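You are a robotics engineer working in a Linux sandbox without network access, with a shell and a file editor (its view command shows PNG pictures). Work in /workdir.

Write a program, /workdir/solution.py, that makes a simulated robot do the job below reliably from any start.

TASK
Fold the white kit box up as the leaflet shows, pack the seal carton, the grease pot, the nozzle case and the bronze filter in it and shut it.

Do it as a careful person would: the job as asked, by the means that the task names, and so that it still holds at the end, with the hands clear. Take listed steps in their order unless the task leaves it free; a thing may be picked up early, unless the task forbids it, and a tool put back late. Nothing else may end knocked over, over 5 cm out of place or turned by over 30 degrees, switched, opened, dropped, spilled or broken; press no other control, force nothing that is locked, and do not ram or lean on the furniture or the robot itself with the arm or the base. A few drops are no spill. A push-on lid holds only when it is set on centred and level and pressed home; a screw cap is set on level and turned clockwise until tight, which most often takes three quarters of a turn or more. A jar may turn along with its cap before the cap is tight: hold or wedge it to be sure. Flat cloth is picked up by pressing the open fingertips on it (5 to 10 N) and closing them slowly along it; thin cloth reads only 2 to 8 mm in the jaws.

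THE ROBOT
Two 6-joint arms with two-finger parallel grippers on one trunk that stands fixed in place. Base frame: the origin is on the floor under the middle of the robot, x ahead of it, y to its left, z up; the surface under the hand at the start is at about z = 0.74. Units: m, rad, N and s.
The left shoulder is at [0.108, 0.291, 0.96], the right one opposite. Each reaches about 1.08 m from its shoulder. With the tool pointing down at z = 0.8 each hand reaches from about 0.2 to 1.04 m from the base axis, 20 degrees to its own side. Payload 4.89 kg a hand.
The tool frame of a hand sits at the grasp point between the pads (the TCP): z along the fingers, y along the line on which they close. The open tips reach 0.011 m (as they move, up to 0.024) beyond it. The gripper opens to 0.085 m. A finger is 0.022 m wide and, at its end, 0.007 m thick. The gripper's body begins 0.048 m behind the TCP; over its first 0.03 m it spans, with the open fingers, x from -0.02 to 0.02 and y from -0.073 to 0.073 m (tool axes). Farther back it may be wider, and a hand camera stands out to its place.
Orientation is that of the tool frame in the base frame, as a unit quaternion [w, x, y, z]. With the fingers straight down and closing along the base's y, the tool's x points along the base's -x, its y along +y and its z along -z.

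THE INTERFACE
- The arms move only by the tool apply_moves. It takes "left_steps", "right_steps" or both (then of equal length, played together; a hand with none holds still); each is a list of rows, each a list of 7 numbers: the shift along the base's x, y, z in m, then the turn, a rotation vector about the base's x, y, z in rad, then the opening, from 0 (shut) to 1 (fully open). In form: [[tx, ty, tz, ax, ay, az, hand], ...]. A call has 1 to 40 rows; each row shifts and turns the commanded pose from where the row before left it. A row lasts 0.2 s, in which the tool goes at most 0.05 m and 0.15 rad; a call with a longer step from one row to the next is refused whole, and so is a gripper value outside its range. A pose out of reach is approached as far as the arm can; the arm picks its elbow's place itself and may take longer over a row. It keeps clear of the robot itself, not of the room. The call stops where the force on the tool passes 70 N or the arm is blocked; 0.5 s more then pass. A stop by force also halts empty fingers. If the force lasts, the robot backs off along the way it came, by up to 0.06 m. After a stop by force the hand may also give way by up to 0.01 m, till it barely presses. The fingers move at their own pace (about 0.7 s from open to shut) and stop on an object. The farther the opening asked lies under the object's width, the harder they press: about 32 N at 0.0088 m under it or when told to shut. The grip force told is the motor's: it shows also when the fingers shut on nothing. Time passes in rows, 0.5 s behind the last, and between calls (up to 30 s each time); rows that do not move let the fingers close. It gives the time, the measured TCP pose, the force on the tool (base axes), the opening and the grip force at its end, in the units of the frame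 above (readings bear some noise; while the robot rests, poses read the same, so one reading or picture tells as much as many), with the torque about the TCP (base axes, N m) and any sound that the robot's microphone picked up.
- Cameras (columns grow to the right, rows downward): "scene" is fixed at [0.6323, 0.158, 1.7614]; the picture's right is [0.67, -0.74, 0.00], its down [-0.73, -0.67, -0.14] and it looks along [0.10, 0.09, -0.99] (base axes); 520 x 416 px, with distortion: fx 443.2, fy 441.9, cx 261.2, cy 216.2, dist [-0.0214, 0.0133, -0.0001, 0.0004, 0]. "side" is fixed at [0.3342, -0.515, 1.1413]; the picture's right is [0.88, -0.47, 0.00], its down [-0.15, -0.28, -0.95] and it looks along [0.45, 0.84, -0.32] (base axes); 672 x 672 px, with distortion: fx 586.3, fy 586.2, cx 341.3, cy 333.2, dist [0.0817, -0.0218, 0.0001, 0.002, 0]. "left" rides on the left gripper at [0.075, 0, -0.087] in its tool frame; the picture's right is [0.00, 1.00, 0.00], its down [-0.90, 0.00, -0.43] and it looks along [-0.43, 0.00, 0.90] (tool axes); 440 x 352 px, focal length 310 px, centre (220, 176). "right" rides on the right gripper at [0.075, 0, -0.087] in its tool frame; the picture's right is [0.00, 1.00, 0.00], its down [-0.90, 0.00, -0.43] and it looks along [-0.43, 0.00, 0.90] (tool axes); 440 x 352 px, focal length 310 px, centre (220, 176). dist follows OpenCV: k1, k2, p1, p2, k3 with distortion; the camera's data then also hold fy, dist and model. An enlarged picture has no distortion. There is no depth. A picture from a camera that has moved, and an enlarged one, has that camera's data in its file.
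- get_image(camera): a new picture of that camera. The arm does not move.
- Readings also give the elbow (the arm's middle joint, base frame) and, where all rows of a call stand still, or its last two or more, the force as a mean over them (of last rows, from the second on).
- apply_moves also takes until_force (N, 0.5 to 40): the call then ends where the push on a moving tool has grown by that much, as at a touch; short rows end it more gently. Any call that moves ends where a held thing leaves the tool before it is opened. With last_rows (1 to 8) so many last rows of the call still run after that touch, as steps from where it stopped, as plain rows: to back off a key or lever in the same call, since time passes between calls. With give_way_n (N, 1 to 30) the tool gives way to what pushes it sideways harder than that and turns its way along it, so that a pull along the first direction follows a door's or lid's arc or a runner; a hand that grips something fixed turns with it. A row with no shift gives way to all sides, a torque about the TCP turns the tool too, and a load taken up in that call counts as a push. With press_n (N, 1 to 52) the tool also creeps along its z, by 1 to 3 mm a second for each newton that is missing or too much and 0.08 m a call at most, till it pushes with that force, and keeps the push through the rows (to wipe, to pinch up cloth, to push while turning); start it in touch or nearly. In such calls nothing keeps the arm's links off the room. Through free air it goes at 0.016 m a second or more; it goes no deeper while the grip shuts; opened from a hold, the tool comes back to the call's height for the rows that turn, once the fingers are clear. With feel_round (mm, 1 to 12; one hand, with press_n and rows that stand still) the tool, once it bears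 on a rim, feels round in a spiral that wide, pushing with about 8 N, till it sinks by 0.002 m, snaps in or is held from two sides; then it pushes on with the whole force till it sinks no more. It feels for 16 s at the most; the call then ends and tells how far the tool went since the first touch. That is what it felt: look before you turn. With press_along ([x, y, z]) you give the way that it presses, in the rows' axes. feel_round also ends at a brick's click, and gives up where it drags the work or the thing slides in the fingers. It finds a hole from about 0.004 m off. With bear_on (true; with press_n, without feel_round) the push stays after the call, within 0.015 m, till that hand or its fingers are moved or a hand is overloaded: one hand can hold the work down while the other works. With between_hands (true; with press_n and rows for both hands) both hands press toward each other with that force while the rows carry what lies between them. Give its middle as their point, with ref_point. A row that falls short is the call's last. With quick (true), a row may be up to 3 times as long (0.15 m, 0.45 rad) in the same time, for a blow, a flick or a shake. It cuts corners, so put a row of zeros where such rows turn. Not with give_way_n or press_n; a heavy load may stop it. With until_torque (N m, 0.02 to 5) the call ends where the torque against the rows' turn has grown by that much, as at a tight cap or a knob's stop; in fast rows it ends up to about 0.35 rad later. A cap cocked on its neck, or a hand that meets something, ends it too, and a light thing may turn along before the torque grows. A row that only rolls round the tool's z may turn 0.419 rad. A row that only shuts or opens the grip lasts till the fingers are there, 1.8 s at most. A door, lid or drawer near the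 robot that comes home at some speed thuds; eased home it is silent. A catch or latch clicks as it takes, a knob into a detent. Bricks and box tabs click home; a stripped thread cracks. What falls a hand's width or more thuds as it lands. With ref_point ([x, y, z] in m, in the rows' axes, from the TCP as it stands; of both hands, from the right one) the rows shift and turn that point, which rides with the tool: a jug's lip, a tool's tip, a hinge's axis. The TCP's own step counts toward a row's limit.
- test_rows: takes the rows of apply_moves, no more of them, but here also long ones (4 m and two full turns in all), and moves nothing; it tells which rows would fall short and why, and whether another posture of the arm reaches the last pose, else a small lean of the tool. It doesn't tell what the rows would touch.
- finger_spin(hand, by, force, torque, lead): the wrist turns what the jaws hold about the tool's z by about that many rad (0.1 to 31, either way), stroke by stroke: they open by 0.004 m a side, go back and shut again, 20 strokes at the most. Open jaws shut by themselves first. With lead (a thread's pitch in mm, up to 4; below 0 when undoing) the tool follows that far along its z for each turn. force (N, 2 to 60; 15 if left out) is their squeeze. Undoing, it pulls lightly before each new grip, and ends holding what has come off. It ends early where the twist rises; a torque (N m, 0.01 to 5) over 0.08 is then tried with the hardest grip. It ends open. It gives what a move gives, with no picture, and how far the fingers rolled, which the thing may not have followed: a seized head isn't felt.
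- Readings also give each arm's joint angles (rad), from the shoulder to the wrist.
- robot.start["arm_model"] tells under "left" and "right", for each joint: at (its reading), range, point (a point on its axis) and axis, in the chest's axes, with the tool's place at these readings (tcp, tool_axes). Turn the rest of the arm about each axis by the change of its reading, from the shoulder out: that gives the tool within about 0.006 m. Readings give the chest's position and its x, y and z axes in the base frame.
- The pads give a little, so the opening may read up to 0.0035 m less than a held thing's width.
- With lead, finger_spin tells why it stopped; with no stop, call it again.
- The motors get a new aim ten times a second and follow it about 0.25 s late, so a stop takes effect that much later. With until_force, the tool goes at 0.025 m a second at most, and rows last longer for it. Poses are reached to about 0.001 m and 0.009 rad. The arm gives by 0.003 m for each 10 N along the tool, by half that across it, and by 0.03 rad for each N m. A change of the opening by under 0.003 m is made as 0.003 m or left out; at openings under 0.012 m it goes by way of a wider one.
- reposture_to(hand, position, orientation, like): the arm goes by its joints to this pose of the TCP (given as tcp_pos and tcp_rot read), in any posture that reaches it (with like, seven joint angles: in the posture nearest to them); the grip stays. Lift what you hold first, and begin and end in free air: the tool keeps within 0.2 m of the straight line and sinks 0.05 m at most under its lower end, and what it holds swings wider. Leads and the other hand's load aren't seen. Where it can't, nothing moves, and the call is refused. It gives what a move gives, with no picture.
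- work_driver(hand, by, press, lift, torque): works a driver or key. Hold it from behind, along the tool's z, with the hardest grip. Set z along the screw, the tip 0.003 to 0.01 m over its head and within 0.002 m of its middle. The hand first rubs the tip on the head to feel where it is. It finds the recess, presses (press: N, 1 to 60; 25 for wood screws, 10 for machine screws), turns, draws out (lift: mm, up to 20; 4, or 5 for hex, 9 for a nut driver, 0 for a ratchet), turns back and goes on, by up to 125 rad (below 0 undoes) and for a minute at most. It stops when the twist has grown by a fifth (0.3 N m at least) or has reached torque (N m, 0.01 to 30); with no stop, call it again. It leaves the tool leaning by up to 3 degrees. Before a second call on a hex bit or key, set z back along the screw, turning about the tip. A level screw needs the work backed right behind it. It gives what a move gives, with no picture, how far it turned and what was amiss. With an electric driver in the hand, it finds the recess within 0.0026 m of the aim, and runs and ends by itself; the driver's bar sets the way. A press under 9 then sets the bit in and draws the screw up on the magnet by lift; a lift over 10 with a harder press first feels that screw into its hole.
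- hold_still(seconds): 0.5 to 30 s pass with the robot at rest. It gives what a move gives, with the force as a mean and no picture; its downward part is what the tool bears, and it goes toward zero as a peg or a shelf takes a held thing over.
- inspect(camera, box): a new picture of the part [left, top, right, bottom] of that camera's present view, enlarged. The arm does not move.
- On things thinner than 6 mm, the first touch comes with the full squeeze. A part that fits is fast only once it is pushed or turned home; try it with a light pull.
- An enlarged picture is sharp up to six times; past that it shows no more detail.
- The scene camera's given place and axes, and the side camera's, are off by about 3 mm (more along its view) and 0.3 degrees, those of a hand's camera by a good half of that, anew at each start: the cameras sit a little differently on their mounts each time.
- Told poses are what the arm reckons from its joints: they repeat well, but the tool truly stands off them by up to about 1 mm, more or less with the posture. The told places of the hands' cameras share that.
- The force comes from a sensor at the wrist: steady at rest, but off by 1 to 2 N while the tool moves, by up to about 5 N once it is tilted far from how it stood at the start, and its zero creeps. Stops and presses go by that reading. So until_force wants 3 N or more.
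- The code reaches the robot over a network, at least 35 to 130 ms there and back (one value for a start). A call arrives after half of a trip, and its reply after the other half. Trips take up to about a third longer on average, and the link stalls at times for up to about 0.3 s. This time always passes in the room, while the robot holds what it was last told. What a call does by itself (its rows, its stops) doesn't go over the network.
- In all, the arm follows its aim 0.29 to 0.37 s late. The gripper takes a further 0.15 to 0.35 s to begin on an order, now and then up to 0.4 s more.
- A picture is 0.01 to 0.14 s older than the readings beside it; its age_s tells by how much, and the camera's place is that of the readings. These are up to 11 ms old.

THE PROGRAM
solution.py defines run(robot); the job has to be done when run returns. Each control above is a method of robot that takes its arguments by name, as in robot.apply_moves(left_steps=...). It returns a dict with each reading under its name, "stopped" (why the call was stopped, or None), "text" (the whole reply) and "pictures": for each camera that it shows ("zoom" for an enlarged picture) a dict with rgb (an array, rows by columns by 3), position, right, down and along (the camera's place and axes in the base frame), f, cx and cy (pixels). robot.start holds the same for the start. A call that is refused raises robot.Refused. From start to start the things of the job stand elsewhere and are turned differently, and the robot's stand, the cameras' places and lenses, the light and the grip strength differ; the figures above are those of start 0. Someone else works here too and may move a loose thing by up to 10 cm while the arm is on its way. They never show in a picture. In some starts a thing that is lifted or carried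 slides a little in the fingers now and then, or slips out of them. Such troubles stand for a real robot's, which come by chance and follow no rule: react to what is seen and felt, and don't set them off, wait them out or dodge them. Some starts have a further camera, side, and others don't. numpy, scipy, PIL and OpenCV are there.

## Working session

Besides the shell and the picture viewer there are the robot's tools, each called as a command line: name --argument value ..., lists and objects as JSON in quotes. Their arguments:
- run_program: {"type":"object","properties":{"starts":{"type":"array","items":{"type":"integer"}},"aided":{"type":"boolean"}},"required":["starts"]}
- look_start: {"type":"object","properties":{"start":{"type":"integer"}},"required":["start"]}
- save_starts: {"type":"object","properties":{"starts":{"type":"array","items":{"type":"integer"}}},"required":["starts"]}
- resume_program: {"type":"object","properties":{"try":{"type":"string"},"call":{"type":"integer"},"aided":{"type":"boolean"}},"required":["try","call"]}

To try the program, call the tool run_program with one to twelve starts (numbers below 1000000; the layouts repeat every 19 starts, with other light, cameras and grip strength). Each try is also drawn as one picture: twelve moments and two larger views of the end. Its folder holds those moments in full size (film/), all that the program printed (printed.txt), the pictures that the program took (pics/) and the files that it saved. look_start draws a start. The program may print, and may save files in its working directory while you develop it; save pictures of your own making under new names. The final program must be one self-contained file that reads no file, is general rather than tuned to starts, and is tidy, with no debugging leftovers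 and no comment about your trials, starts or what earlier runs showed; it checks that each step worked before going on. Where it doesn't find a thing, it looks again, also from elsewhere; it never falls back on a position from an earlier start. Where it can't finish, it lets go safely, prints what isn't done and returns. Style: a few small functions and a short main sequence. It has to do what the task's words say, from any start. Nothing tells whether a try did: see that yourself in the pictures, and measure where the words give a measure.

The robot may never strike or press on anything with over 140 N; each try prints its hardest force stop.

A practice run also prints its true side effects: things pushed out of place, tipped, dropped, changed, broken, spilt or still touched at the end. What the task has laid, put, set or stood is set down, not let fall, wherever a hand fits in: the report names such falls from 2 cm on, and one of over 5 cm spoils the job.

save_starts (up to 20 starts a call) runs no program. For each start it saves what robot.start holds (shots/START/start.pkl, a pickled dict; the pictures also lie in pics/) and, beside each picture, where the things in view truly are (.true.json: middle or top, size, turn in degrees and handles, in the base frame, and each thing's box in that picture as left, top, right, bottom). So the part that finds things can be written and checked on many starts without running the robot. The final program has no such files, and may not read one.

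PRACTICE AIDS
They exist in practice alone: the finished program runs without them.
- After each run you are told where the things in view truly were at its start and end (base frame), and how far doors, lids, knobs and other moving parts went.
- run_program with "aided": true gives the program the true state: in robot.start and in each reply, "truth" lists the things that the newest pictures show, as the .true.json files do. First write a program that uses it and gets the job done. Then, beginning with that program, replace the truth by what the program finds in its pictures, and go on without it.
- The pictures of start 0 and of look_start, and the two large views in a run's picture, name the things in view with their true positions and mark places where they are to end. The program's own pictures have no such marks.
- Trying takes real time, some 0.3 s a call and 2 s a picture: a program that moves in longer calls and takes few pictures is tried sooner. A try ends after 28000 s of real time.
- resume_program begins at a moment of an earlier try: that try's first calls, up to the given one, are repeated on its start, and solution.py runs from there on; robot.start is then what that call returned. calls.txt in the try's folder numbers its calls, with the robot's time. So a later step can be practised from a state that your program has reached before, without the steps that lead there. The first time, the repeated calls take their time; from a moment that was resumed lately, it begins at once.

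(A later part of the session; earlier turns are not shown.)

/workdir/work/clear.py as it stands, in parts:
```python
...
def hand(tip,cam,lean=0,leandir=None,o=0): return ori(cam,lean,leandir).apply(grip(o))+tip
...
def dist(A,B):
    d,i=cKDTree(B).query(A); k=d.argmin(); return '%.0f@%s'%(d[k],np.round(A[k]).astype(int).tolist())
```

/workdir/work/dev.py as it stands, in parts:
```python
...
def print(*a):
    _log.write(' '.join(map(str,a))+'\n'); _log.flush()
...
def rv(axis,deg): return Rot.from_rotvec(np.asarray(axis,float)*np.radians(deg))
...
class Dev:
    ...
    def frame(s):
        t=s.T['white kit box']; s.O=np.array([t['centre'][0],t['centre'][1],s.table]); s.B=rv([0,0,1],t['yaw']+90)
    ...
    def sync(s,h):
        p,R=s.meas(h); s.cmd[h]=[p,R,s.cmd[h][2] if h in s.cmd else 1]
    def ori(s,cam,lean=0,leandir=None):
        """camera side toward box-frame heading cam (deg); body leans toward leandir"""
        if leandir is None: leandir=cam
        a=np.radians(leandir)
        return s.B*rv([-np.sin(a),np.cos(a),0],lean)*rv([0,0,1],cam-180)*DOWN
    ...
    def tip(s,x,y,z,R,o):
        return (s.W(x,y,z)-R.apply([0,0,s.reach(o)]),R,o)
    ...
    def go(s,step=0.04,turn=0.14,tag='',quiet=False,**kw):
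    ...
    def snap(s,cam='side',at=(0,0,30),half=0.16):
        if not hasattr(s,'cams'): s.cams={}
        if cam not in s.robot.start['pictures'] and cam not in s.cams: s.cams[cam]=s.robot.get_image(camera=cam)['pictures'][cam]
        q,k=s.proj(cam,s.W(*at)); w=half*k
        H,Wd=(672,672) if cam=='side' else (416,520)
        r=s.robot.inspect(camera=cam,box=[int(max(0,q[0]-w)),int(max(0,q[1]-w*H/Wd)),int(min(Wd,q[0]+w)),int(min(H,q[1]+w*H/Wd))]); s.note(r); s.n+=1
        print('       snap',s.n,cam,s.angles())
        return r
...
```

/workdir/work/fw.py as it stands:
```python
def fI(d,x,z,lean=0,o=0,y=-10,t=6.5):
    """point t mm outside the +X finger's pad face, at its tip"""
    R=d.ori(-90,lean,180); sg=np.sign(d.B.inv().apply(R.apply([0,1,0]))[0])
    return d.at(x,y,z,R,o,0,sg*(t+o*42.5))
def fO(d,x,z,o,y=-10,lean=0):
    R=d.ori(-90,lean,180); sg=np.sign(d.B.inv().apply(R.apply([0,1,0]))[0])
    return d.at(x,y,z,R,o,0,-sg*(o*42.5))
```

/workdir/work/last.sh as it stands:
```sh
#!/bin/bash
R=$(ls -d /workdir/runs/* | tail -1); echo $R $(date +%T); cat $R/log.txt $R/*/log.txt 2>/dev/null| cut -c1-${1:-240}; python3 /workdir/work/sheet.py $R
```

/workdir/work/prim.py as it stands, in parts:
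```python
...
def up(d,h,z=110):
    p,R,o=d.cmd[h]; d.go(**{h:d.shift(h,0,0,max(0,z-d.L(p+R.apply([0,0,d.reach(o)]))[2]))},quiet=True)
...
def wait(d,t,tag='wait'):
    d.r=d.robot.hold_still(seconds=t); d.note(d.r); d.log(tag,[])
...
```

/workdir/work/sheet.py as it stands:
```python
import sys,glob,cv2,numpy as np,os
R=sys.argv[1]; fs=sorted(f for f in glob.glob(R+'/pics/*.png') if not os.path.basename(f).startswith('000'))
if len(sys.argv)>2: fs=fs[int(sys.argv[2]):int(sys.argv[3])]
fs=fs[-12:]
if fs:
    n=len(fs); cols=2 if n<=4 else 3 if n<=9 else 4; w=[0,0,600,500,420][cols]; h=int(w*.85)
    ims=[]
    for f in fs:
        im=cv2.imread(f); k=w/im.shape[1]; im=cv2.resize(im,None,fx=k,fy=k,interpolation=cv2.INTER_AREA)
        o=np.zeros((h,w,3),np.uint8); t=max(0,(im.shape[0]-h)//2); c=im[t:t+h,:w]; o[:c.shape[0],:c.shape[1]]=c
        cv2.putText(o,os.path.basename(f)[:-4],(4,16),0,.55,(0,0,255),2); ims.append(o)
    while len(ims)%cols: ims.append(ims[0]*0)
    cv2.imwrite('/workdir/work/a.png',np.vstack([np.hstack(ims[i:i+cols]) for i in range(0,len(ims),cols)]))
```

```bash
cd /workdir; work/last.sh 200 | tail -22; tail -3 $(ls -d runs/* | tail -1)/calls.txt
```

```text
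  bite cmd 40.8 -0.7 at 43.8 -0.4 F 8.9 2.4 RS=91 RBE=87 RFE=86 [0.51, 0.196, 0.741] 
  bite cmd 37.3 -0.7 at 42.9 -0.5 F 16.7 2.2 RS=91 RBE=87 RFE=86 [0.51, 0.196, 0.741] 
  arc cmd 20.8 33.0 at 23.3 35.3 F 9.2 6.5 RS=91 LS=58 RBE=87 RFE=86 [0.51, 0.196, 0.741] 
   cmd 52.0 34.0 at 51.7 33.6 F -0.5 -0.3 RS=91 LS=26 RBE=87 RFE=86 [0.51, 0.196, 0.741] 
   cmd 54.0 12.0 at 53.6 11.7 F -0.4 -0.6 RS=91 LS=26 RBE=87 RFE=86 [0.51, 0.196, 0.741] 
  over cmd -30.0 15.3 at -25.3 21.3 F 18.0 16.0 LS=146 RS=91 RBE=87 RFE=86 LBE=-22 LFE=-22 [0.51, 0.196, 0.741] 
 105.2 wait | box(2 2 1 y-89 t0) LS=155 RS=91 RBE=87 RFE=86 LFE=-62 LBE=-62 stops so far: 1
  rest cmd 30.0 30.0 at 29.9 28.9 F -0.7 -0.3 RS=91 LS=92 RBE=87 RFE=86 LFE=-34 LBE=-34 [0.511, 0.197, 0.741] 
 115.2 ear | L (-31.8 68.1 10.9) e(-1.0 0.0 1.1) F(-0.1 -0.6 0.6) g0.0 | box(2 3 1 y-89 t0) LFE=166 RS=91 LS=88 RBE=87 RFE=86 LBE=-34 stops so far: 1
 117.2 rest | L (-96.6 60.7 64.1) e(-1.4 -0.2 0.9) F(-0.1 -0.3 0.0) g0.0 | box(2 3 1 y-89 t0) RS=91 RBE=87 RFE=86 LFE=86 LS=88 LBE=-34 stops so far: 1
 122.8 ear | L (34.4 68.6 10.8) e(-1.7 -0.5 1.2) F(0.1 -0.3 0.5) g0.0 | box(2 3 1 y-89 t0) LBE=167 RS=91 LS=89 RBE=87 RFE=86 LFE=86 stops so far: 1
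 124.8 rest | L (99.3 60.3 63.9) e(-1.4 0.2 1.1) F(-0.1 -0.1 0.5) g0.0 | box(2 4 1 y-89 t0) RS=91 RBE=87 RFE=86 LBE=86 LS=88 LFE=85 stops so far: 1
 127.9 push | L (1.4 101.6 24.2) e(-1.5 -4.7 0.8) F(-2.0 15.5 2.7) g0.0 | box(2 4 1 y-89 t0) LS=92 RS=91 RBE=87 RFE=86 LFE=85 LBE=86 stops so far: 1
 129.0 upright | L (1.1 118.0 63.4) e(-1.2 0.0 1.6) F(-0.9 -0.4 0.3) g0.0 | box(2 4 1 y-89 t0) RS=91 RBE=87 RFE=86 LS=92 LFE=85 LBE=86 stops so far: 1
 134.5 pre | L (23.4 59.6 128.6) e(-1.4 0.4 1.5) F(0.2 -0.4 1.1) g0.0 | R (-174.6 -0.4 130.2) e(-0.4 0.4 -0.2) F(0.5 -0.6 -0.7) g0.0 | box(0 0 1 y-89 t0) LS=92 LBE=86 LFE=85 RFE=86 RBE=87 RS=91 stops 
 139.1 held | L (23.2 4.1 7.3) e(0.0 0.0 0.0) F(4.7 9.1 27.8) g0.0 | R (-174.7 -0.3 130.2) e(-0.3 0.4 -0.2) F(0.8 -0.7 -0.4) g0.0 | box(-0 -1 1 y-89 t0) LBE=86 LS=92 RBE=87 RS=91 LFE=85 RFE=86 stops s
  bite cmd 88.0 -3.0 at 90.1 -2.8 F 7.6 0.5 LBE=86 LS=92 RBE=87 RS=91 LFE=85 RFE=86 [0.511, 0.197, 0.741] 
  bite cmd 85.5 -3.0 at 89.8 -3.4 F 13.0 0.5 LBE=86 LS=92 RBE=87 RS=91 LFE=85 RFE=86 [0.511, 0.197, 0.741] 
  arc cmd 25.6 79.0 at 26.1 79.4 F 2.7 2.2 IW=10 LBE=86 WT=21 LS=90 RBE=87 FW=58 RS=90 RFE=87 LFE=87 [0.511, 0.196, 0.741] 
  rest cmd 105.0 60.0 at 104.3 60.0 F -0.4 0.6 LBE=86 IW=1 LS=90 RBE=87 WT=9 RS=90 LFE=86 FW=25 RFE=86 [0.511, 0.196, 0.741] 
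 156.3 80 | R (-98.1 -11.2 66.9) e(0.4 1.2 0.7) F(-2.1 0.3 0.0) g0.0 | box(-0 -2 1 y-90 t0) IW=6 WT=16 LBE=86 FW=69 LS=89 RBE=87 RFE=88 LFE=88 RS=89 stops so far: 1
       snap 68 side IW=6 WT=16 LBE=86 FW=70 LS=89 RBE=87 RFE=88 LFE=88 RS=89
69 153.7 s apply_moves
70 156.3 s apply_moves
71 156.3 s inspect
```

```bash
cd /workdir; python3 - <<'E'
import sys; sys.path.insert(0,'work')
from clear import *
H=hand([22,5,3],45,30)
for x,z in ((-32,55),(-22,54),(-26,47),(-32,26)):
    print(x,z,dist(hand([x,-10,z],-90,10,180),H))
E
cat > work/e2.py <<'E'
def main(robot):
    d=Dev(robot); d.snap('side',(-40,0,30),0.12)
    d.O=np.array([0.511,0.198,0.74]); d.B=rv([0,0,1],0.7)
    for x,z,ln in ((-80,72,3),(-66,71,6),(-54,66,10),(-43,59,10),(-32,56,10),(-23,55,10),(-25,54,10),(-27,53,10),(-29,52,10),(-29,47,10),(-29,42,10),(-30,36,10),(-32,31,10),(-35,26,10)):
        d.go(right=fI(d,x,z,ln,t=0),step=.008,tag='roll')
        assert d.r['right_ft_force'][2]<25
    d.snap('side',(-40,0,30),0.12)
    wait(d,8)
    d.go(right=[fI(d,x,z,10,t=0) for x,z in ((-29,42),(-33,56),(-50,75),(-80,95),(-100,110))],step=.01,tag='rest')
    d.snap('side',(-40,0,30),0.12)
E
cat work/dev.py work/prim.py work/fw.py work/e2.py > solution.py
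```

```text
-32 55 25@[6, 0, 136]
-22 54 18@[15, 0, 132]
-26 47 18@[14, 0, 132]
-32 26 18@[13, 0, 123]
```

resume_program --try "030_start6" --call 71 --aided true

```text
start 6: the program ran to its end; ended at 183 s after 20 calls; force stops 0; side effects: kit box is still touched; kit grease was dropped, not set down; grease pot was let fall 8 cm into its place; picture: runs/031_start6/film.png
truly, at the start (base frame, m): white kit box middle [0.507, 0.195, 0.741], turned -90.0 degrees; seal carton middle [0.558, 0.423, 0.749], turned 97.0 degrees; white kit box inside top [0.509, 0.195, 0.743], turned -90.0 degrees; grease pot middle [0.456, 0.372, 0.75], turned 35.0 degrees; nozzle case middle [0.618, 0.023, 0.749], turned -130.0 degrees; bronze filter middle [0.458, 0.002, 0.751], turned -62.0 degrees; blue flush bottle middle [0.453, -0.074, 0.782], turned 22.0 degrees; green primer bottle middle [0.453, -0.132, 0.777], turned 22.0 degrees; white kit box left side middle [0.506, 0.303, 0.741], turned to 0.0 degrees (shut 90.0, open 0.0); white kit box left front ear middle [0.414, 0.302, 0.741], turned to -0.0 degrees (shut 90.0, open 0.0); white kit box right back ear middle [0.598, 0.088, 0.741], turned to 0.0 degrees (shut 90.0, open 0.0); white kit box right side middle [0.508, 0.087, 0.741], turned to 0.0 degrees (shut 90.0, open 0.0); yellow oil bottle middle [0.453, -0.19, 0.779], turned 22.0 degrees; white kit box left back ear middle [0.597, 0.304, 0.741], turned to 0.0 degrees (shut 90.0, open 0.0); black caddy middle [0.635, -0.19, 0.753], turned 0.0 degrees; white kit box right lid wing middle [0.687, 0.099, 0.741], turned to 0.0 degrees (shut 90.0, open 0.0)
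truly, at the end (base frame, m): white kit box middle [0.51, 0.196, 0.741], turned -90.0 degrees; seal carton middle [0.558, 0.423, 0.749], turned 97.0 degrees; white kit box inside top [0.512, 0.196, 0.743], turned -90.0 degrees; grease pot middle [0.473, 0.495, 0.75], turned 26.0 degrees; nozzle case middle [0.618, 0.023, 0.749], turned -130.0 degrees; bronze filter middle [0.458, 0.002, 0.751], turned -62.0 degrees; white kit box left back ear middle [0.577, 0.258, 0.763], turned to 85.6 degrees (shut 90.0, open 0.0); white kit box back wall middle [0.601, 0.196, 0.741], turned to 0.2 degrees (shut 90.0, open 0.0); white kit box inner wall middle [0.426, 0.195, 0.8], turned to 16.9 degrees (shut 90.0, open 0.0); white kit box left side middle [0.51, 0.282, 0.763], turned to 89.9 degrees (shut 90.0, open 0.0); white kit box right back ear middle [0.578, 0.134, 0.763], turned to 87.1 degrees (shut 90.0, open 0.0); white kit box wall top middle [0.415, 0.195, 0.778], turned to 52.3 degrees (shut 90.0, open 0.0); white kit box right side middle [0.511, 0.109, 0.763], turned to 89.9 degrees (shut 90.0, open 0.0); white kit box left front ear middle [0.443, 0.255, 0.763], turned to 87.0 degrees (shut 90.0, open 0.0); white kit box front wall middle [0.427, 0.195, 0.758], turned to 50.8 degrees (shut 90.0, open 0.0); white kit box right front ear middle [0.444, 0.136, 0.763], turned to 87.0 degrees (shut 90.0, open 0.0)
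truly, parts that move: white kit box left side turns from 90 (shut) to 0 (open) degrees: 0 at the start, 0 to 155.4 on the way, 89.9 at the end; white kit box left front ear turns from 90 (shut) to 0 (open) degrees: -0 at the start, -61.8 to 166 on the way, 87 at the end; white kit box right back ear turns from 90 (shut) to 0 (open) degrees: 0 at the start, -51.7 to 169.2 on the way, 87.1 at the end; white kit box right side turns from 90 (shut) to 0 (open) degrees: 0 at the start, 0 to 152.4 on the way, 89.9 at the end; white kit box left back ear turns from 90 (shut) to 0 (open) degrees: 0 at the start, -61.7 to 167.1 on the way, 85.6 at the end; white kit box right lid wing turns from 90 (shut) to 0 (open) degrees: 0 at the start, 0 to 0 on the way, -0 at the end; white kit box front wall turns from 90 (shut) to 0 (open) degrees: -0 at the start, -0 to 90.8 on the way, 50.8 at the end; white kit box wall top turns from 90 (shut) to 0 (open) degrees: -0 at the start, -0.4 to 94.7 on the way, 52.3 at the end
```

```bash
cd /workdir; work/last.sh 200 | tail -22; tail -3 $(ls -d runs/* | tail -1)/calls.txt
```

```text
/workdir/runs/031_start6 07:53:20
       snap 1 side IW=6 WT=16 LBE=86 FW=70 LS=89 RBE=87 RFE=88 LFE=88 RS=89
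 157.9 roll | R (-79.8 -9.3 72.4) e(-0.2 -0.6 -0.4) F(-2.1 -0.3 -0.8) g0.0 | box(-0 -2 1 y-90 t0) IW=4 WT=15 LBE=86 FW=83 LS=89 RBE=87 RFE=89 LFE=89 RS=89 stops so far: 1
 159.1 roll | R (-66.4 -9.9 71.4) e(0.4 -0.1 -0.4) F(-3.0 0.0 -0.9) g0.0 | box(-0 -2 1 y-90 t0) IW=6 WT=17 LBE=86 FW=91 LS=89 RBE=87 RFE=90 LFE=90 RS=89 stops so far: 1
 160.2 roll | R (-55.3 -9.6 66.4) e(1.2 -0.4 -0.5) F(-5.7 -1.6 0.3) g0.0 | box(-0 -2 1 y-90 t0) IW=11 WT=29 LBE=86 FW=91 LS=89 RBE=87 RFE=94 LFE=94 RS=89 stops so far: 1
 161.3 roll | R (-43.2 -9.2 61.2) e(0.1 -0.9 -2.2) F(-4.5 -0.4 1.5) g0.0 | box(-0 -2 1 y-90 t0) IW=11 WT=51 LBE=86 FW=91 LS=89 RFE=95 RBE=87 LFE=95 RS=89 stops so far: 1
 162.5 roll | R (-32.4 -9.2 57.4) e(0.3 -0.8 -1.4) F(-2.5 0.3 1.2) g0.0 | box(-0 -2 1 y-90 t0) IW=10 WT=63 LBE=86 FW=91 LS=89 RFE=94 RBE=87 LFE=94 RS=89 stops so far: 1
 163.6 roll | R (-23.3 -8.9 56.7) e(0.2 -1.1 -1.7) F(-2.0 -0.1 1.6) g0.0 | box(-0 -2 1 y-90 t0) IW=10 WT=67 LBE=86 FW=91 LS=89 RBE=87 RFE=94 LFE=93 RS=89 stops so far: 1
 164.6 roll | R (-23.6 -9.1 56.2) e(-1.4 -0.9 -2.2) F(1.1 -0.5 2.0) g0.0 | box(-0 -2 1 y-90 t0) IW=10 WT=68 LBE=86 FW=90 LS=89 RBE=87 RFE=90 LFE=90 RS=89 stops so far: 1
 165.5 roll | R (-25.6 -9.5 55.2) e(-1.4 -0.6 -2.2) F(0.7 -0.7 1.5) g0.0 | box(-0 -2 1 y-90 t0) IW=9 WT=71 LBE=86 FW=89 LS=89 RBE=87 RFE=90 LFE=90 RS=89 stops so far: 1
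 166.4 roll | R (-28.0 -9.3 53.8) e(-1.0 -0.8 -1.8) F(1.0 -1.2 2.2) g0.0 | box(-0 -2 1 y-90 t0) IW=9 WT=75 LBE=86 FW=86 LS=89 RFE=89 RBE=87 LFE=89 RS=89 stops so far: 1
 167.4 roll | R (-28.2 -9.5 48.6) e(-0.8 -0.6 -1.6) F(0.5 0.2 2.3) g0.0 | box(-0 -2 1 y-90 t0) IW=9 WT=83 LBE=86 FW=85 RFE=89 LS=89 RBE=87 LFE=89 RS=89 stops so far: 1
 168.3 roll | R (-28.2 -9.4 43.6) e(-0.8 -0.6 -1.6) F(0.8 1.1 2.4) g0.0 | box(-0 -2 1 y-90 t0) IW=9 WT=90 FW=85 LBE=86 RFE=89 LS=89 RBE=87 LFE=89 RS=89 stops so far: 1
 169.3 roll | R (-28.1 -9.4 38.5) e(-1.8 -0.6 -2.5) F(3.3 0.8 3.1) g0.0 | box(-0 -2 1 y-90 t0) IW=12 WT=95 FW=85 LBE=86 RFE=89 LS=90 RBE=87 LFE=89 RS=90 stops so far: 1
 170.2 roll | R (-29.2 -9.5 34.2) e(-2.7 -0.5 -3.2) F(4.7 0.2 3.5) g0.0 | box(-0 -2 1 y-90 t0) IW=21 WT=93 FW=85 LBE=86 RFE=89 LS=90 LFE=89 RBE=87 RS=90 stops so far: 1
 171.1 roll | R (-31.2 -9.5 28.9) e(-3.7 -0.5 -2.9) F(5.8 -1.9 2.6) g0.0 | box(-0 -2 1 y-90 t0) IW=33 WT=91 FW=86 LBE=86 RFE=89 LFE=89 LS=90 RBE=87 RS=90 stops so far: 1
       snap 16 side IW=33 WT=91 FW=86 LBE=86 RFE=89 LFE=89 LS=90 RBE=87 RS=90
 179.8 wait | box(-1 -2 1 y-90 t0) IW=34 WT=92 FW=86 LBE=86 RFE=89 LFE=89 LS=90 RBE=87 RS=90 stops so far: 1
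 183.3 rest | R (-99.4 -9.1 110.2) e(-0.6 -1.0 -0.2) F(-0.3 -0.7 -0.9) g0.0 | box(-1 -2 1 y-90 t0) LBE=86 IW=17 LS=90 RBE=87 WT=52 RS=90 LFE=87 FW=51 RFE=87 stops so far: 1
       snap 18 side LBE=86 IW=17 LS=90 RBE=87 WT=52 RS=90 LFE=87 FW=51 RFE=87
89 179.8 s hold_still
90 183.3 s apply_moves
91 183.4 s inspect
```

```bash
cd /workdir; cat > work/e2.py <<'E'
def main(robot):
    d=Dev(robot); d.snap('side',(-40,0,30),0.12)
    d.O=np.array([0.511,0.198,0.74]); d.B=rv([0,0,1],0.7)
    for x,z,ln in ((-35,26,10),(-37,20,5),(-40,15,0),(-43,11,0),(-46,8,0),(-49,6,0),(-52,5,0),(-55,5,0),(-58,5,0)):
        d.go(right=fI(d,x,z,ln,t=0),step=.008,tag='roll')
        assert np.linalg.norm(d.r['right_ft_force'])<35
    d.snap('side',(-40,0,30),0.12)
    d.go(right=[fI(d,x,z,0,t=0) for x,z in ((-40,8),(-35,20))],step=.01,tag='rest')
    d.snap('side',(-40,0,30),0.12)
E
cat work/dev.py work/prim.py work/fw.py work/e2.py > solution.py; sed -n 84,88p runs/031_start6/calls.txt
```

```text
84 168.3 s apply_moves
85 169.3 s apply_moves
86 170.2 s apply_moves
87 171.1 s apply_moves
88 171.2 s inspect
```

resume_program --try "031_start6" --call 86 --aided true

```text
start 6: the program ran to its end; ended at 179 s after 11 calls; force stops 0; side effects: kit box is still touched; kit box inner is still touched; kit grease was dropped, not set down; grease pot was let fall 8 cm into its place; picture: runs/032_start6/film.png
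truly, at the start (base frame, m): white kit box middle [0.507, 0.195, 0.741], turned -90.0 degrees; seal carton middle [0.558, 0.423, 0.749], turned 97.0 degrees; white kit box inside top [0.509, 0.195, 0.743], turned -90.0 degrees; grease pot middle [0.456, 0.372, 0.75], turned 35.0 degrees; nozzle case middle [0.618, 0.023, 0.749], turned -130.0 degrees; bronze filter middle [0.458, 0.002, 0.751], turned -62.0 degrees; blue flush bottle middle [0.453, -0.074, 0.782], turned 22.0 degrees; green primer bottle middle [0.453, -0.132, 0.777], turned 22.0 degrees; white kit box left side middle [0.506, 0.303, 0.741], turned to 0.0 degrees (shut 90.0, open 0.0); white kit box left front ear middle [0.414, 0.302, 0.741], turned to -0.0 degrees (shut 90.0, open 0.0); white kit box right back ear middle [0.598, 0.088, 0.741], turned to 0.0 degrees (shut 90.0, open 0.0); white kit box right side middle [0.508, 0.087, 0.741], turned to 0.0 degrees (shut 90.0, open 0.0); yellow oil bottle middle [0.453, -0.19, 0.779], turned 22.0 degrees; white kit box left back ear middle [0.597, 0.304, 0.741], turned to 0.0 degrees (shut 90.0, open 0.0); black caddy middle [0.635, -0.19, 0.753], turned 0.0 degrees; white kit box right lid wing middle [0.687, 0.099, 0.741], turned to 0.0 degrees (shut 90.0, open 0.0)
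truly, at the end (base frame, m): white kit box middle [0.506, 0.195, 0.741], turned -90.0 degrees; white kit box inside top [0.508, 0.195, 0.743], turned -90.0 degrees; grease pot middle [0.473, 0.495, 0.75], turned 26.0 degrees; nozzle case middle [0.618, 0.023, 0.749], turned -130.0 degrees; bronze filter middle [0.458, 0.002, 0.751], turned -62.0 degrees; white kit box inner wall middle [0.451, 0.196, 0.764], turned to 61.2 degrees (shut 90.0, open 0.0); white kit box wall top middle [0.439, 0.196, 0.784], turned to 96.8 degrees (shut 90.0, open 0.0); white kit box front wall middle [0.436, 0.196, 0.763], turned to 88.5 degrees (shut 90.0, open 0.0); white kit box right front ear middle [0.44, 0.136, 0.763], turned to 89.5 degrees (shut 90.0, open 0.0); white kit box left back ear middle [0.574, 0.257, 0.763], turned to 85.6 degrees (shut 90.0, open 0.0); white kit box back wall middle [0.597, 0.195, 0.741], turned to 0.2 degrees (shut 90.0, open 0.0); white kit box left front ear middle [0.44, 0.255, 0.763], turned to 89.5 degrees (shut 90.0, open 0.0); white kit box left side middle [0.506, 0.282, 0.763], turned to 90.0 degrees (shut 90.0, open 0.0); white kit box right back ear middle [0.573, 0.133, 0.763], turned to 87.1 degrees (shut 90.0, open 0.0); white kit box right side middle [0.505, 0.109, 0.763], turned to 90.0 degrees (shut 90.0, open 0.0); white kit box lid middle [0.682, 0.194, 0.742], turned to -0.1 degrees (shut 90.0, open 0.0)
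truly, parts that move: white kit box left side turns from 90 (shut) to 0 (open) degrees: 0 at the start, 0 to 90 on the way, 90 at the end; white kit box left front ear turns from 90 (shut) to 0 (open) degrees: -0 at the start, -0 to 94.8 on the way, 89.5 at the end; white kit box right back ear turns from 90 (shut) to 0 (open) degrees: 0 at the start, 0 to 87.2 on the way, 87.1 at the end; white kit box right side turns from 90 (shut) to 0 (open) degrees: 0 at the start, 0 to 90 on the way, 90 at the end; white kit box left back ear turns from 90 (shut) to 0 (open) degrees: 0 at the start, 0 to 85.7 on the way, 85.6 at the end; white kit box right lid wing turns from 90 (shut) to 0 (open) degrees: 0 at the start, 0 to 0 on the way, 0 at the end; white kit box inner wall turns from 90 (shut) to 0 (open) degrees: 5.6 at the start, 4.5 to 61.2 on the way, 61.2 at the end; white kit box wall top turns from 90 (shut) to 0 (open) degrees: 16.1 at the start, 14.7 to 97.7 on the way, 96.8 at the end
```

```bash
cd /workdir; work/last.sh 220 | tail -22; tail -3 $(ls -d runs/* | tail -1)/calls.txt
```

```text
/workdir/runs/032_start6 07:54:16
       snap 1 side IW=21 WT=93 FW=86 LBE=86 RFE=89 LS=90 LFE=89 RBE=87 RS=90
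 171.5 roll | R (-33.8 -9.6 25.3) e(-1.1 -0.4 0.7) F(8.2 0.6 2.4) g0.0 | box(-0 -2 1 y-90 t0) IW=45 WT=90 FW=87 LBE=86 RFE=89 LFE=89 LS=90 RBE=87 RS=90 stops so far: 1
 172.5 roll | R (-37.9 -9.8 18.9) e(0.9 -0.3 1.1) F(2.8 -0.8 2.7) g0.0 | box(-0 -2 1 y-90 t0) IW=51 WT=96 FW=88 LBE=86 RFE=90 LFE=90 LS=90 RBE=87 RS=90 stops so far: 1
 173.4 roll | R (-40.9 -9.5 15.1) e(0.9 -0.5 -0.1) F(2.7 -0.6 4.5) g0.0 | box(-1 -2 1 y-90 t0) IW=58 WT=98 FW=88 RFE=90 LBE=86 LFE=90 LS=90 RBE=87 RS=90 stops so far: 1
 174.4 roll | R (-41.2 -9.5 13.7) e(-1.7 -0.4 -2.7) F(8.2 -1.6 11.0) g0.0 | box(-1 -2 1 y-90 t0) IW=60 WT=98 FW=88 RFE=90 LBE=86 LFE=90 LS=90 RBE=87 RS=90 stops so far: 1
 175.3 roll | R (-41.4 -9.5 13.7) e(-4.4 -0.4 -5.7) F(13.8 -2.6 16.0) g0.0 | box(-1 -2 1 y-90 t0) IW=60 WT=98 FW=88 RFE=90 LBE=86 LFE=90 LS=90 RBE=87 RS=90 stops so far: 1
 176.2 roll | R (-42.1 -9.7 13.9) e(-6.5 -0.2 -7.9) F(19.3 -3.3 18.8) g0.0 | box(-1 -2 1 y-90 t0) IW=60 WT=98 FW=88 RFE=90 LBE=86 LFE=90 LS=90 RBE=87 RS=90 stops so far: 1
 177.2 roll | R (-43.3 -9.8 13.8) e(-8.2 -0.1 -8.8) F(22.9 -2.7 20.2) g0.0 | box(-2 -2 1 y-90 t0) IW=60 WT=97 FW=88 RFE=90 LBE=86 LFE=90 LS=90 RBE=87 RS=90 stops so far: 1
 178.1 roll | R (-44.5 -9.3 13.8) e(-10.0 -0.5 -8.8) F(27.0 -2.2 19.5) g0.0 | box(-4 -3 1 y-90 t0) IW=61 WT=97 FW=88 RFE=90 LBE=86 LFE=90 LS=90 RBE=87 RS=90 stops so far: 1
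 179.1 roll | R (-46.0 -9.7 13.8) e(-11.4 -0.2 -8.8) F(31.2 -1.2 19.4) g0.0 | box(-5 -3 1 y-90 t0) IW=61 WT=97 FW=88 RFE=90 LBE=86 LFE=90 LS=90 RBE=87 RS=90 stops so far: 1
Traceback (most recent call last):
  File "solution.py", line 95, in run
    try: main(robot)
         ~~~~^^^^^^^
  File "solution.py", line 186, in main
    assert np.linalg.norm(d.r['right_ft_force'])<35
           ^^^^^^^^^^^^^^^^^^^^^^^^^^^^^^^^^^^^^^^^
AssertionError

95 177.2 s apply_moves
96 178.1 s apply_moves
97 179.1 s apply_moves
```

```bash
cd /workdir; cat > work/e2.py <<'E'
def main(robot):
    d=Dev(robot); d.snap('side',(-40,0,30),0.12)
    d.O=np.array([0.511,0.198,0.74]); d.B=rv([0,0,1],0.7)
    for x,z,ln in ((-35,26,10),(-37,20,5),(-40,16,0),(-43,15,0),(-46,15,0),(-48,15,0),(-50,15,0),(-52,15,0),(-54,15,0),(-56,15,0),(-58,15,0)):
        d.go(right=fI(d,x,z,ln,t=0),step=.008,tag='roll')
        if np.linalg.norm(d.r['right_ft_force'])>30: break
    d.snap('side',(-40,0,30),0.12)
    d.go(right=[fI(d,x,z,0,t=0) for x,z in ((-40,15),(-35,20))],step=.01,tag='rest')
    d.snap('side',(-40,0,30),0.12)
E
cat work/dev.py work/prim.py work/fw.py work/e2.py > solution.py
```

```text
(no output)
```

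resume_program --try "031_start6" --call 86 --aided true

```text
start 6: the program ran to its end; ended at 182 s after 16 calls; force stops 0; side effects: kit box is still touched; kit box inner is still touched; kit grease was dropped, not set down; grease pot was let fall 8 cm into its place; picture: runs/033_start6/film.png
truly, at the start (base frame, m): white kit box middle [0.507, 0.195, 0.741], turned -90.0 degrees; seal carton middle [0.558, 0.423, 0.749], turned 97.0 degrees; white kit box inside top [0.509, 0.195, 0.743], turned -90.0 degrees; grease pot middle [0.456, 0.372, 0.75], turned 35.0 degrees; nozzle case middle [0.618, 0.023, 0.749], turned -130.0 degrees; bronze filter middle [0.458, 0.002, 0.751], turned -62.0 degrees; blue flush bottle middle [0.453, -0.074, 0.782], turned 22.0 degrees; green primer bottle middle [0.453, -0.132, 0.777], turned 22.0 degrees; white kit box left side middle [0.506, 0.303, 0.741], turned to 0.0 degrees (shut 90.0, open 0.0); white kit box left front ear middle [0.414, 0.302, 0.741], turned to -0.0 degrees (shut 90.0, open 0.0); white kit box right back ear middle [0.598, 0.088, 0.741], turned to 0.0 degrees (shut 90.0, open 0.0); white kit box right side middle [0.508, 0.087, 0.741], turned to 0.0 degrees (shut 90.0, open 0.0); yellow oil bottle middle [0.453, -0.19, 0.779], turned 22.0 degrees; white kit box left back ear middle [0.597, 0.304, 0.741], turned to 0.0 degrees (shut 90.0, open 0.0); black caddy middle [0.635, -0.19, 0.753], turned 0.0 degrees; white kit box right lid wing middle [0.687, 0.099, 0.741], turned to 0.0 degrees (shut 90.0, open 0.0)
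truly, at the end (base frame, m): white kit box middle [0.504, 0.195, 0.741], turned -90.0 degrees; white kit box inside top [0.506, 0.195, 0.743], turned -90.0 degrees; grease pot middle [0.473, 0.495, 0.75], turned 26.0 degrees; nozzle case middle [0.618, 0.023, 0.749], turned -130.0 degrees; bronze filter middle [0.458, 0.002, 0.751], turned -62.0 degrees; white kit box inner wall middle [0.455, 0.195, 0.77], turned to 48.9 degrees (shut 90.0, open 0.0); white kit box wall top middle [0.437, 0.195, 0.785], turned to 89.0 degrees (shut 90.0, open 0.0); white kit box front wall middle [0.434, 0.195, 0.763], turned to 87.0 degrees (shut 90.0, open 0.0); white kit box left back ear middle [0.572, 0.256, 0.763], turned to 85.6 degrees (shut 90.0, open 0.0); white kit box back wall middle [0.595, 0.194, 0.741], turned to 0.2 degrees (shut 90.0, open 0.0); white kit box right front ear middle [0.438, 0.136, 0.763], turned to 89.4 degrees (shut 90.0, open 0.0); white kit box left front ear middle [0.439, 0.254, 0.763], turned to 89.4 degrees (shut 90.0, open 0.0); white kit box left side middle [0.505, 0.281, 0.763], turned to 89.9 degrees (shut 90.0, open 0.0); white kit box right back ear middle [0.571, 0.132, 0.763], turned to 87.1 degrees (shut 90.0, open 0.0); white kit box right side middle [0.504, 0.108, 0.763], turned to 89.9 degrees (shut 90.0, open 0.0); white kit box lid middle [0.681, 0.194, 0.742], turned to -0.1 degrees (shut 90.0, open 0.0)
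truly, parts that move: white kit box left side turns from 90 (shut) to 0 (open) degrees: 0 at the start, 0 to 90 on the way, 89.9 at the end; white kit box left front ear turns from 90 (shut) to 0 (open) degrees: -0 at the start, -0 to 89.5 on the way, 89.4 at the end; white kit box right back ear turns from 90 (shut) to 0 (open) degrees: 0 at the start, 0 to 87.1 on the way, 87.1 at the end; white kit box right side turns from 90 (shut) to 0 (open) degrees: 0 at the start, 0 to 90 on the way, 89.9 at the end; white kit box left back ear turns from 90 (shut) to 0 (open) degrees: 0 at the start, 0 to 85.7 on the way, 85.6 at the end; white kit box right lid wing turns from 90 (shut) to 0 (open) degrees: 0 at the start, 0 to 0 on the way, 0 at the end; white kit box inner wall turns from 90 (shut) to 0 (open) degrees: 21 at the start, 21 to 62.4 on the way, 48.9 at the end; white kit box wall top turns from 90 (shut) to 0 (open) degrees: 93.1 at the start, 89 to 97.6 on the way, 89 at the end
```

```bash
cd /workdir; work/last.sh 220 | tail -22; tail -3 $(ls -d runs/* | tail -1)/calls.txt
```

```text
/workdir/runs/033_start6 07:55:03
       snap 1 side IW=21 WT=93 FW=86 LBE=86 RFE=89 LS=90 LFE=89 RBE=87 RS=90
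 171.5 roll | R (-33.5 -9.4 25.5) e(-1.4 -0.6 0.5) F(8.1 1.3 2.8) g0.0 | box(-0 -2 1 y-90 t0) IW=44 WT=90 FW=87 LBE=86 RFE=89 LFE=89 LS=90 RBE=87 RS=90 stops so far: 1
 172.5 roll | R (-38.3 -9.6 18.9) e(1.4 -0.2 1.1) F(3.9 -0.2 1.8) g0.0 | box(-0 -2 1 y-90 t0) IW=53 WT=95 FW=88 LBE=86 RFE=90 LFE=90 LS=90 RBE=87 RS=90 stops so far: 1
 173.4 roll | R (-41.2 -9.7 15.5) e(1.2 -0.2 0.5) F(3.6 -0.6 4.0) g0.0 | box(-1 -2 1 y-90 t0) IW=58 WT=97 FW=88 RFE=90 LBE=86 LFE=90 LS=90 RBE=87 RS=90 stops so far: 1
 174.3 roll | R (-41.8 -9.3 15.5) e(-1.1 -0.6 -0.5) F(7.8 -0.4 3.5) g0.0 | box(-1 -2 1 y-90 t0) IW=60 WT=98 FW=88 RFE=90 LBE=86 LFE=90 LS=90 RBE=87 RS=90 stops so far: 1
 175.3 roll | R (-42.3 -9.6 15.1) e(-3.5 -0.3 -0.1) F(12.4 -0.2 3.6) g0.0 | box(-1 -2 1 y-90 t0) IW=60 WT=97 FW=88 RFE=90 LBE=86 LFE=90 LS=90 RBE=87 RS=90 stops so far: 1
 176.2 roll | R (-43.7 -9.9 15.2) e(-4.1 -0.0 -0.2) F(15.4 0.4 2.8) g0.0 | box(-2 -3 1 y-90 t0) IW=60 WT=97 FW=88 RFE=90 LBE=86 LFE=90 LS=90 RBE=87 RS=90 stops so far: 1
 177.2 roll | R (-44.7 -9.9 15.1) e(-5.1 -0.0 -0.1) F(18.5 1.1 2.6) g0.0 | box(-3 -3 1 y-90 t0) IW=61 WT=97 FW=88 RFE=90 LBE=86 LFE=90 LS=90 RBE=87 RS=90 stops so far: 1
 178.1 roll | R (-45.3 -9.9 15.3) e(-6.4 -0.1 -0.3) F(20.6 -0.5 2.4) g0.0 | box(-4 -3 1 y-90 t0) IW=61 WT=97 FW=88 RFE=90 LBE=86 LFE=90 LS=90 RBE=87 RS=90 stops so far: 1
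 179.0 roll | R (-46.2 -10.0 15.2) e(-7.4 0.0 -0.2) F(24.0 0.6 2.3) g0.0 | box(-5 -3 1 y-90 t0) IW=62 WT=96 FW=88 RFE=90 LBE=86 LFE=90 LS=90 RBE=87 RS=90 stops so far: 1
 180.0 roll | R (-47.6 -9.9 15.4) e(-7.9 0.0 -0.4) F(26.4 2.0 1.1) g0.0 | box(-6 -3 1 y-90 t0) IW=62 WT=96 FW=88 RFE=90 LBE=86 LFE=90 LS=90 RBE=87 RS=90 stops so far: 1
 180.9 roll | R (-48.4 -10.0 15.3) e(-9.1 0.1 -0.3) F(28.2 0.4 1.2) g0.0 | box(-7 -3 1 y-90 t0) IW=62 WT=96 FW=88 RFE=90 LBE=86 LFE=90 LS=90 RBE=87 RS=90 stops so far: 1
       snap 13 side IW=62 WT=96 FW=88 RFE=90 LBE=86 LFE=90 LS=90 RBE=87 RS=90
 182.4 rest | R (-38.0 -9.1 17.6) e(2.8 -0.9 2.4) F(0.4 -0.8 0.9) g0.0 | box(-7 -3 1 y-90 t0) IW=49 WT=89 FW=87 LBE=86 RFE=89 LFE=89 LS=90 RBE=87 RS=90 stops so far: 1
       snap 15 side IW=49 WT=89 FW=87 LBE=86 RFE=89 LFE=89 LS=90 RBE=87 RS=90
100 181.0 s inspect
101 182.4 s apply_moves
102 182.4 s inspect
```

```bash
cd /workdir; cat > work/e2.py <<'E'
def main(robot):
    d=Dev(robot); d.snap('side',(-40,0,30),0.12); d.frame()
    d.go(right=[fI(d,x,z,0,t=0) for x,z in ((-20,20),(-20,70))],step=.01,tag='rest')
    up(d,'left',80); d.sync('left'); d.go(left=d.tip(30,60,90,d.ori(30,30),0),tag='look'); d.frame()
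    d.go(right=[fO(d,-74,75,.65,y=0)]*4,tag='open')
    d.go(right=[fO(d,-74,7,.65,y=0)],step=.01,tag='down')
    robot.get_image(camera='left')
    for o in (.5,.4,.33,.27,.2,.13,0,0):
        d.go(right=[fO(d,-71,7,max(o,.13),y=0)[:2]+(o,)]*4,tag='pinch %.2f grip %.0f'%(o,d.r['right_grip_force']))
    robot.get_image(camera='left')
    wait(d,5)
    d.snap('side',(-40,0,30),0.12)
E
cat work/dev.py work/prim.py work/fw.py work/e2.py > solution.py
```

```text
(no output)
```

resume_program --try "033_start6" --call 102 --aided true

```text
start 6: the program ran to its end; ended at 215 s after 19 calls; force stops 0; side effects: kit box inner is still touched; picture: runs/034_start6/film.png
truly, at the start (base frame, m): white kit box middle [0.507, 0.195, 0.741], turned -90.0 degrees; seal carton middle [0.558, 0.423, 0.749], turned 97.0 degrees; white kit box inside top [0.509, 0.195, 0.743], turned -90.0 degrees; grease pot middle [0.456, 0.372, 0.75], turned 35.0 degrees; nozzle case middle [0.618, 0.023, 0.749], turned -130.0 degrees; bronze filter middle [0.458, 0.002, 0.751], turned -62.0 degrees; blue flush bottle middle [0.453, -0.074, 0.782], turned 22.0 degrees; green primer bottle middle [0.453, -0.132, 0.777], turned 22.0 degrees; white kit box left side middle [0.506, 0.303, 0.741], turned to 0.0 degrees (shut 90.0, open 0.0); white kit box left front ear middle [0.414, 0.302, 0.741], turned to -0.0 degrees (shut 90.0, open 0.0); white kit box right back ear middle [0.598, 0.088, 0.741], turned to 0.0 degrees (shut 90.0, open 0.0); white kit box right side middle [0.508, 0.087, 0.741], turned to 0.0 degrees (shut 90.0, open 0.0); yellow oil bottle middle [0.453, -0.19, 0.779], turned 22.0 degrees; white kit box left back ear middle [0.597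, 0.304, 0.741], turned to 0.0 degrees (shut 90.0, open 0.0); black caddy middle [0.635, -0.19, 0.753], turned 0.0 degrees; white kit box right lid wing middle [0.687, 0.099, 0.741], turned to 0.0 degrees (shut 90.0, open 0.0)
truly, at the end (base frame, m): white kit box middle [0.567, 0.195, 0.742], turned -90.0 degrees; seal carton middle [0.558, 0.423, 0.749], turned 97.0 degrees; white kit box inside top [0.568, 0.195, 0.744], turned -90.0 degrees; grease pot middle [0.473, 0.495, 0.75], turned 26.0 degrees; nozzle case middle [0.618, 0.023, 0.749], turned -130.0 degrees; bronze filter middle [0.458, 0.002, 0.751], turned -62.0 degrees; white kit box inner wall middle [0.451, 0.195, 0.768], turned to 38.2 degrees (shut 90.0, open 0.0); white kit box wall top middle [0.452, 0.195, 0.744], turned to 53.0 degrees (shut 90.0, open 0.0); white kit box front wall middle [0.476, 0.195, 0.741], turned to 0.7 degrees (shut 90.0, open 0.0); white kit box left front ear middle [0.499, 0.254, 0.763], turned to 85.1 degrees (shut 90.0, open 0.0); white kit box right front ear middle [0.499, 0.136, 0.763], turned to 85.9 degrees (shut 90.0, open 0.0); white kit box left side middle [0.567, 0.281, 0.764], turned to 90.8 degrees (shut 90.0, open 0.0); white kit box left back ear middle [0.634, 0.257, 0.764], turned to 85.4 degrees (shut 90.0, open 0.0); white kit box right side middle [0.566, 0.109, 0.764], turned to 90.8 degrees (shut 90.0, open 0.0); white kit box back wall middle [0.657, 0.195, 0.743], turned to -1.1 degrees (shut 90.0, open 0.0); white kit box right back ear middle [0.633, 0.133, 0.764], turned to 86.9 degrees (shut 90.0, open 0.0)
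truly, parts that move: white kit box left side turns from 90 (shut) to 0 (open) degrees: 0 at the start, 0 to 90.9 on the way, 90.8 at the end; white kit box left front ear turns from 90 (shut) to 0 (open) degrees: -0 at the start, -0 to 89.5 on the way, 85.1 at the end; white kit box right back ear turns from 90 (shut) to 0 (open) degrees: 0 at the start, 0 to 87.1 on the way, 86.9 at the end; white kit box right side turns from 90 (shut) to 0 (open) degrees: 0 at the start, 0 to 90.8 on the way, 90.8 at the end; white kit box left back ear turns from 90 (shut) to 0 (open) degrees: 0 at the start, 0 to 85.7 on the way, 85.4 at the end; white kit box right lid wing turns from 90 (shut) to 0 (open) degrees: 0 at the start, 0 to 0 on the way, 0 at the end; white kit box inner wall turns from 90 (shut) to 0 (open) degrees: 21 at the start, 21 to 62.4 on the way, 38.2 at the end; white kit box wall top turns from 90 (shut) to 0 (open) degrees: 93.1 at the start, 52.8 to 97.6 on the way, 53 at the end
```

```bash
cd /workdir; work/last.sh 240 | tail -22; tail -3 $(ls -d runs/* | tail -1)/calls.txt
```

```text
/workdir/runs/034_start6 07:56:53
       snap 1 side IW=49 WT=89 FW=87 LBE=86 RFE=89 LFE=89 LS=90 RBE=87 RS=90
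 185.7 rest | R (-20.0 -9.8 69.4) e(0.0 -0.2 0.6) F(0.5 0.2 0.0) g0.0 | box(1 0 1 y-90 t0) LBE=86 IW=34 LS=90 RBE=87 WT=56 FW=51 RFE=87 RS=90 LFE=87 stops so far: 1
 188.0 look | L (30.2 59.7 90.5) e(-0.1 0.1 -0.5) F(0.4 -1.1 1.6) g0.0 | box(1 0 1 y-90 t0) IW=34 LBE=86 WT=56 FW=51 RFE=87 LS=90 RS=90 LFE=87 RBE=87 stops so far: 1
 189.5 open | R (-45.2 0.1 73.9) e(-1.1 0.0 1.1) F(0.3 -0.3 0.0) g55.2 | box(0 0 1 y-90 t0) IW=34 WT=56 FW=51 LBE=86 RFE=87 LFE=87 LS=90 RS=90 RBE=87 stops so far: 1
 192.4 down | R (-46.2 1.0 8.1) e(-0.2 -0.9 -0.2) F(-1.4 0.6 4.7) g60.0 | box(30 0 2 y-91 t0) IW=41 FW=40 WT=83 LFE=87 RFE=87 LS=91 LBE=86 RS=91 RBE=87 stops so far: 1
 194.0 pinch 0.50 grip 2 | R (-49.9 0.4 7.3) e(0.1 -0.4 0.7) F(-1.5 -0.8 3.3) g47.6 | box(36 0 2 y-90 t1) IW=45 FW=28 WT=83 LFE=86 RFE=86 LS=91 LBE=86 RS=91 BW=-1 RBE=87 stops so far: 1
 195.6 pinch 0.40 grip 5 | R (-53.6 0.6 7.6) e(-0.4 -0.6 -0.1) F(-1.3 1.3 4.5) g38.8 | box(58 0 12 y-90 t9) IW=40 WT=71 FW=9 LFE=85 RFE=86 LS=91 LBE=85 RS=91 BW=-1 RBE=87 stops so far: 1
 197.1 pinch 0.33 grip 7 | R (-56.8 0.5 8.9) e(-0.2 -0.5 -1.0) F(-1.9 -0.8 5.6) g37.6 | box(66 0 9 y-90 t6) IW=37 WT=58 FW=6 LFE=85 RFE=86 LS=91 LBE=85 RS=91 BW=-1 RBE=87 stops so far: 1
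 198.7 pinch 0.27 grip 14 | R (-59.1 0.9 9.4) e(-0.4 -0.8 -1.2) F(-1.7 -1.0 6.8) g36.4 | box(66 0 7 y-90 t4) IW=37 WT=54 FW=4 LFE=85 RFE=86 LS=91 LBE=85 RS=91 BW=-1 RBE=87 stops so far: 1
 200.2 pinch 0.20 grip 20 | R (-60.7 0.4 9.2) e(-1.7 -0.4 -0.9) F(1.8 0.6 3.6) g36.0 | box(65 0 4 y-90 t2) IW=38 WT=54 FW=2 LFE=85 RFE=86 LS=91 LBE=85 RS=91 BW=-1 RBE=87 stops so far: 1
 201.7 pinch 0.13 grip 20 | R (-63.1 0.3 9.0) e(-2.3 -0.3 -0.8) F(1.7 -0.9 4.1) g36.0 | box(63 0 2 y-90 t1) IW=38 WT=53 FW=1 LFE=85 RFE=86 LS=91 LBE=85 RS=91 BW=-1 RBE=87 stops so far: 1
 208.1 pinch 0.00 grip 19 | R (-64.1 0.7 9.1) e(-1.4 -0.6 -0.9) F(-0.3 -1.1 5.6) g36.0 | box(62 0 2 y-90 t1) IW=38 WT=53 FW=1 LFE=85 RFE=86 LS=91 LBE=85 RS=91 BW=-1 RBE=87 stops so far: 1
 209.6 pinch 0.00 grip 20 | R (-64.1 0.8 9.1) e(-1.4 -0.7 -0.9) F(0.0 -0.8 5.9) g36.0 | box(62 0 2 y-90 t1) IW=38 WT=53 FW=1 LFE=85 RFE=86 LS=91 LBE=85 RS=91 BW=-1 RBE=87 stops so far: 1
 215.3 wait | box(62 0 2 y-90 t1) IW=38 WT=53 FW=1 LFE=85 RFE=86 LS=91 LBE=85 RS=91 BW=-1 RBE=87 stops so far: 1
       snap 15 side IW=38 WT=53 FW=1 LFE=85 RFE=86 LS=91 LBE=85 RS=91 BW=-1 RBE=87
119 209.7 s get_image
120 215.3 s hold_still
121 215.3 s inspect
```

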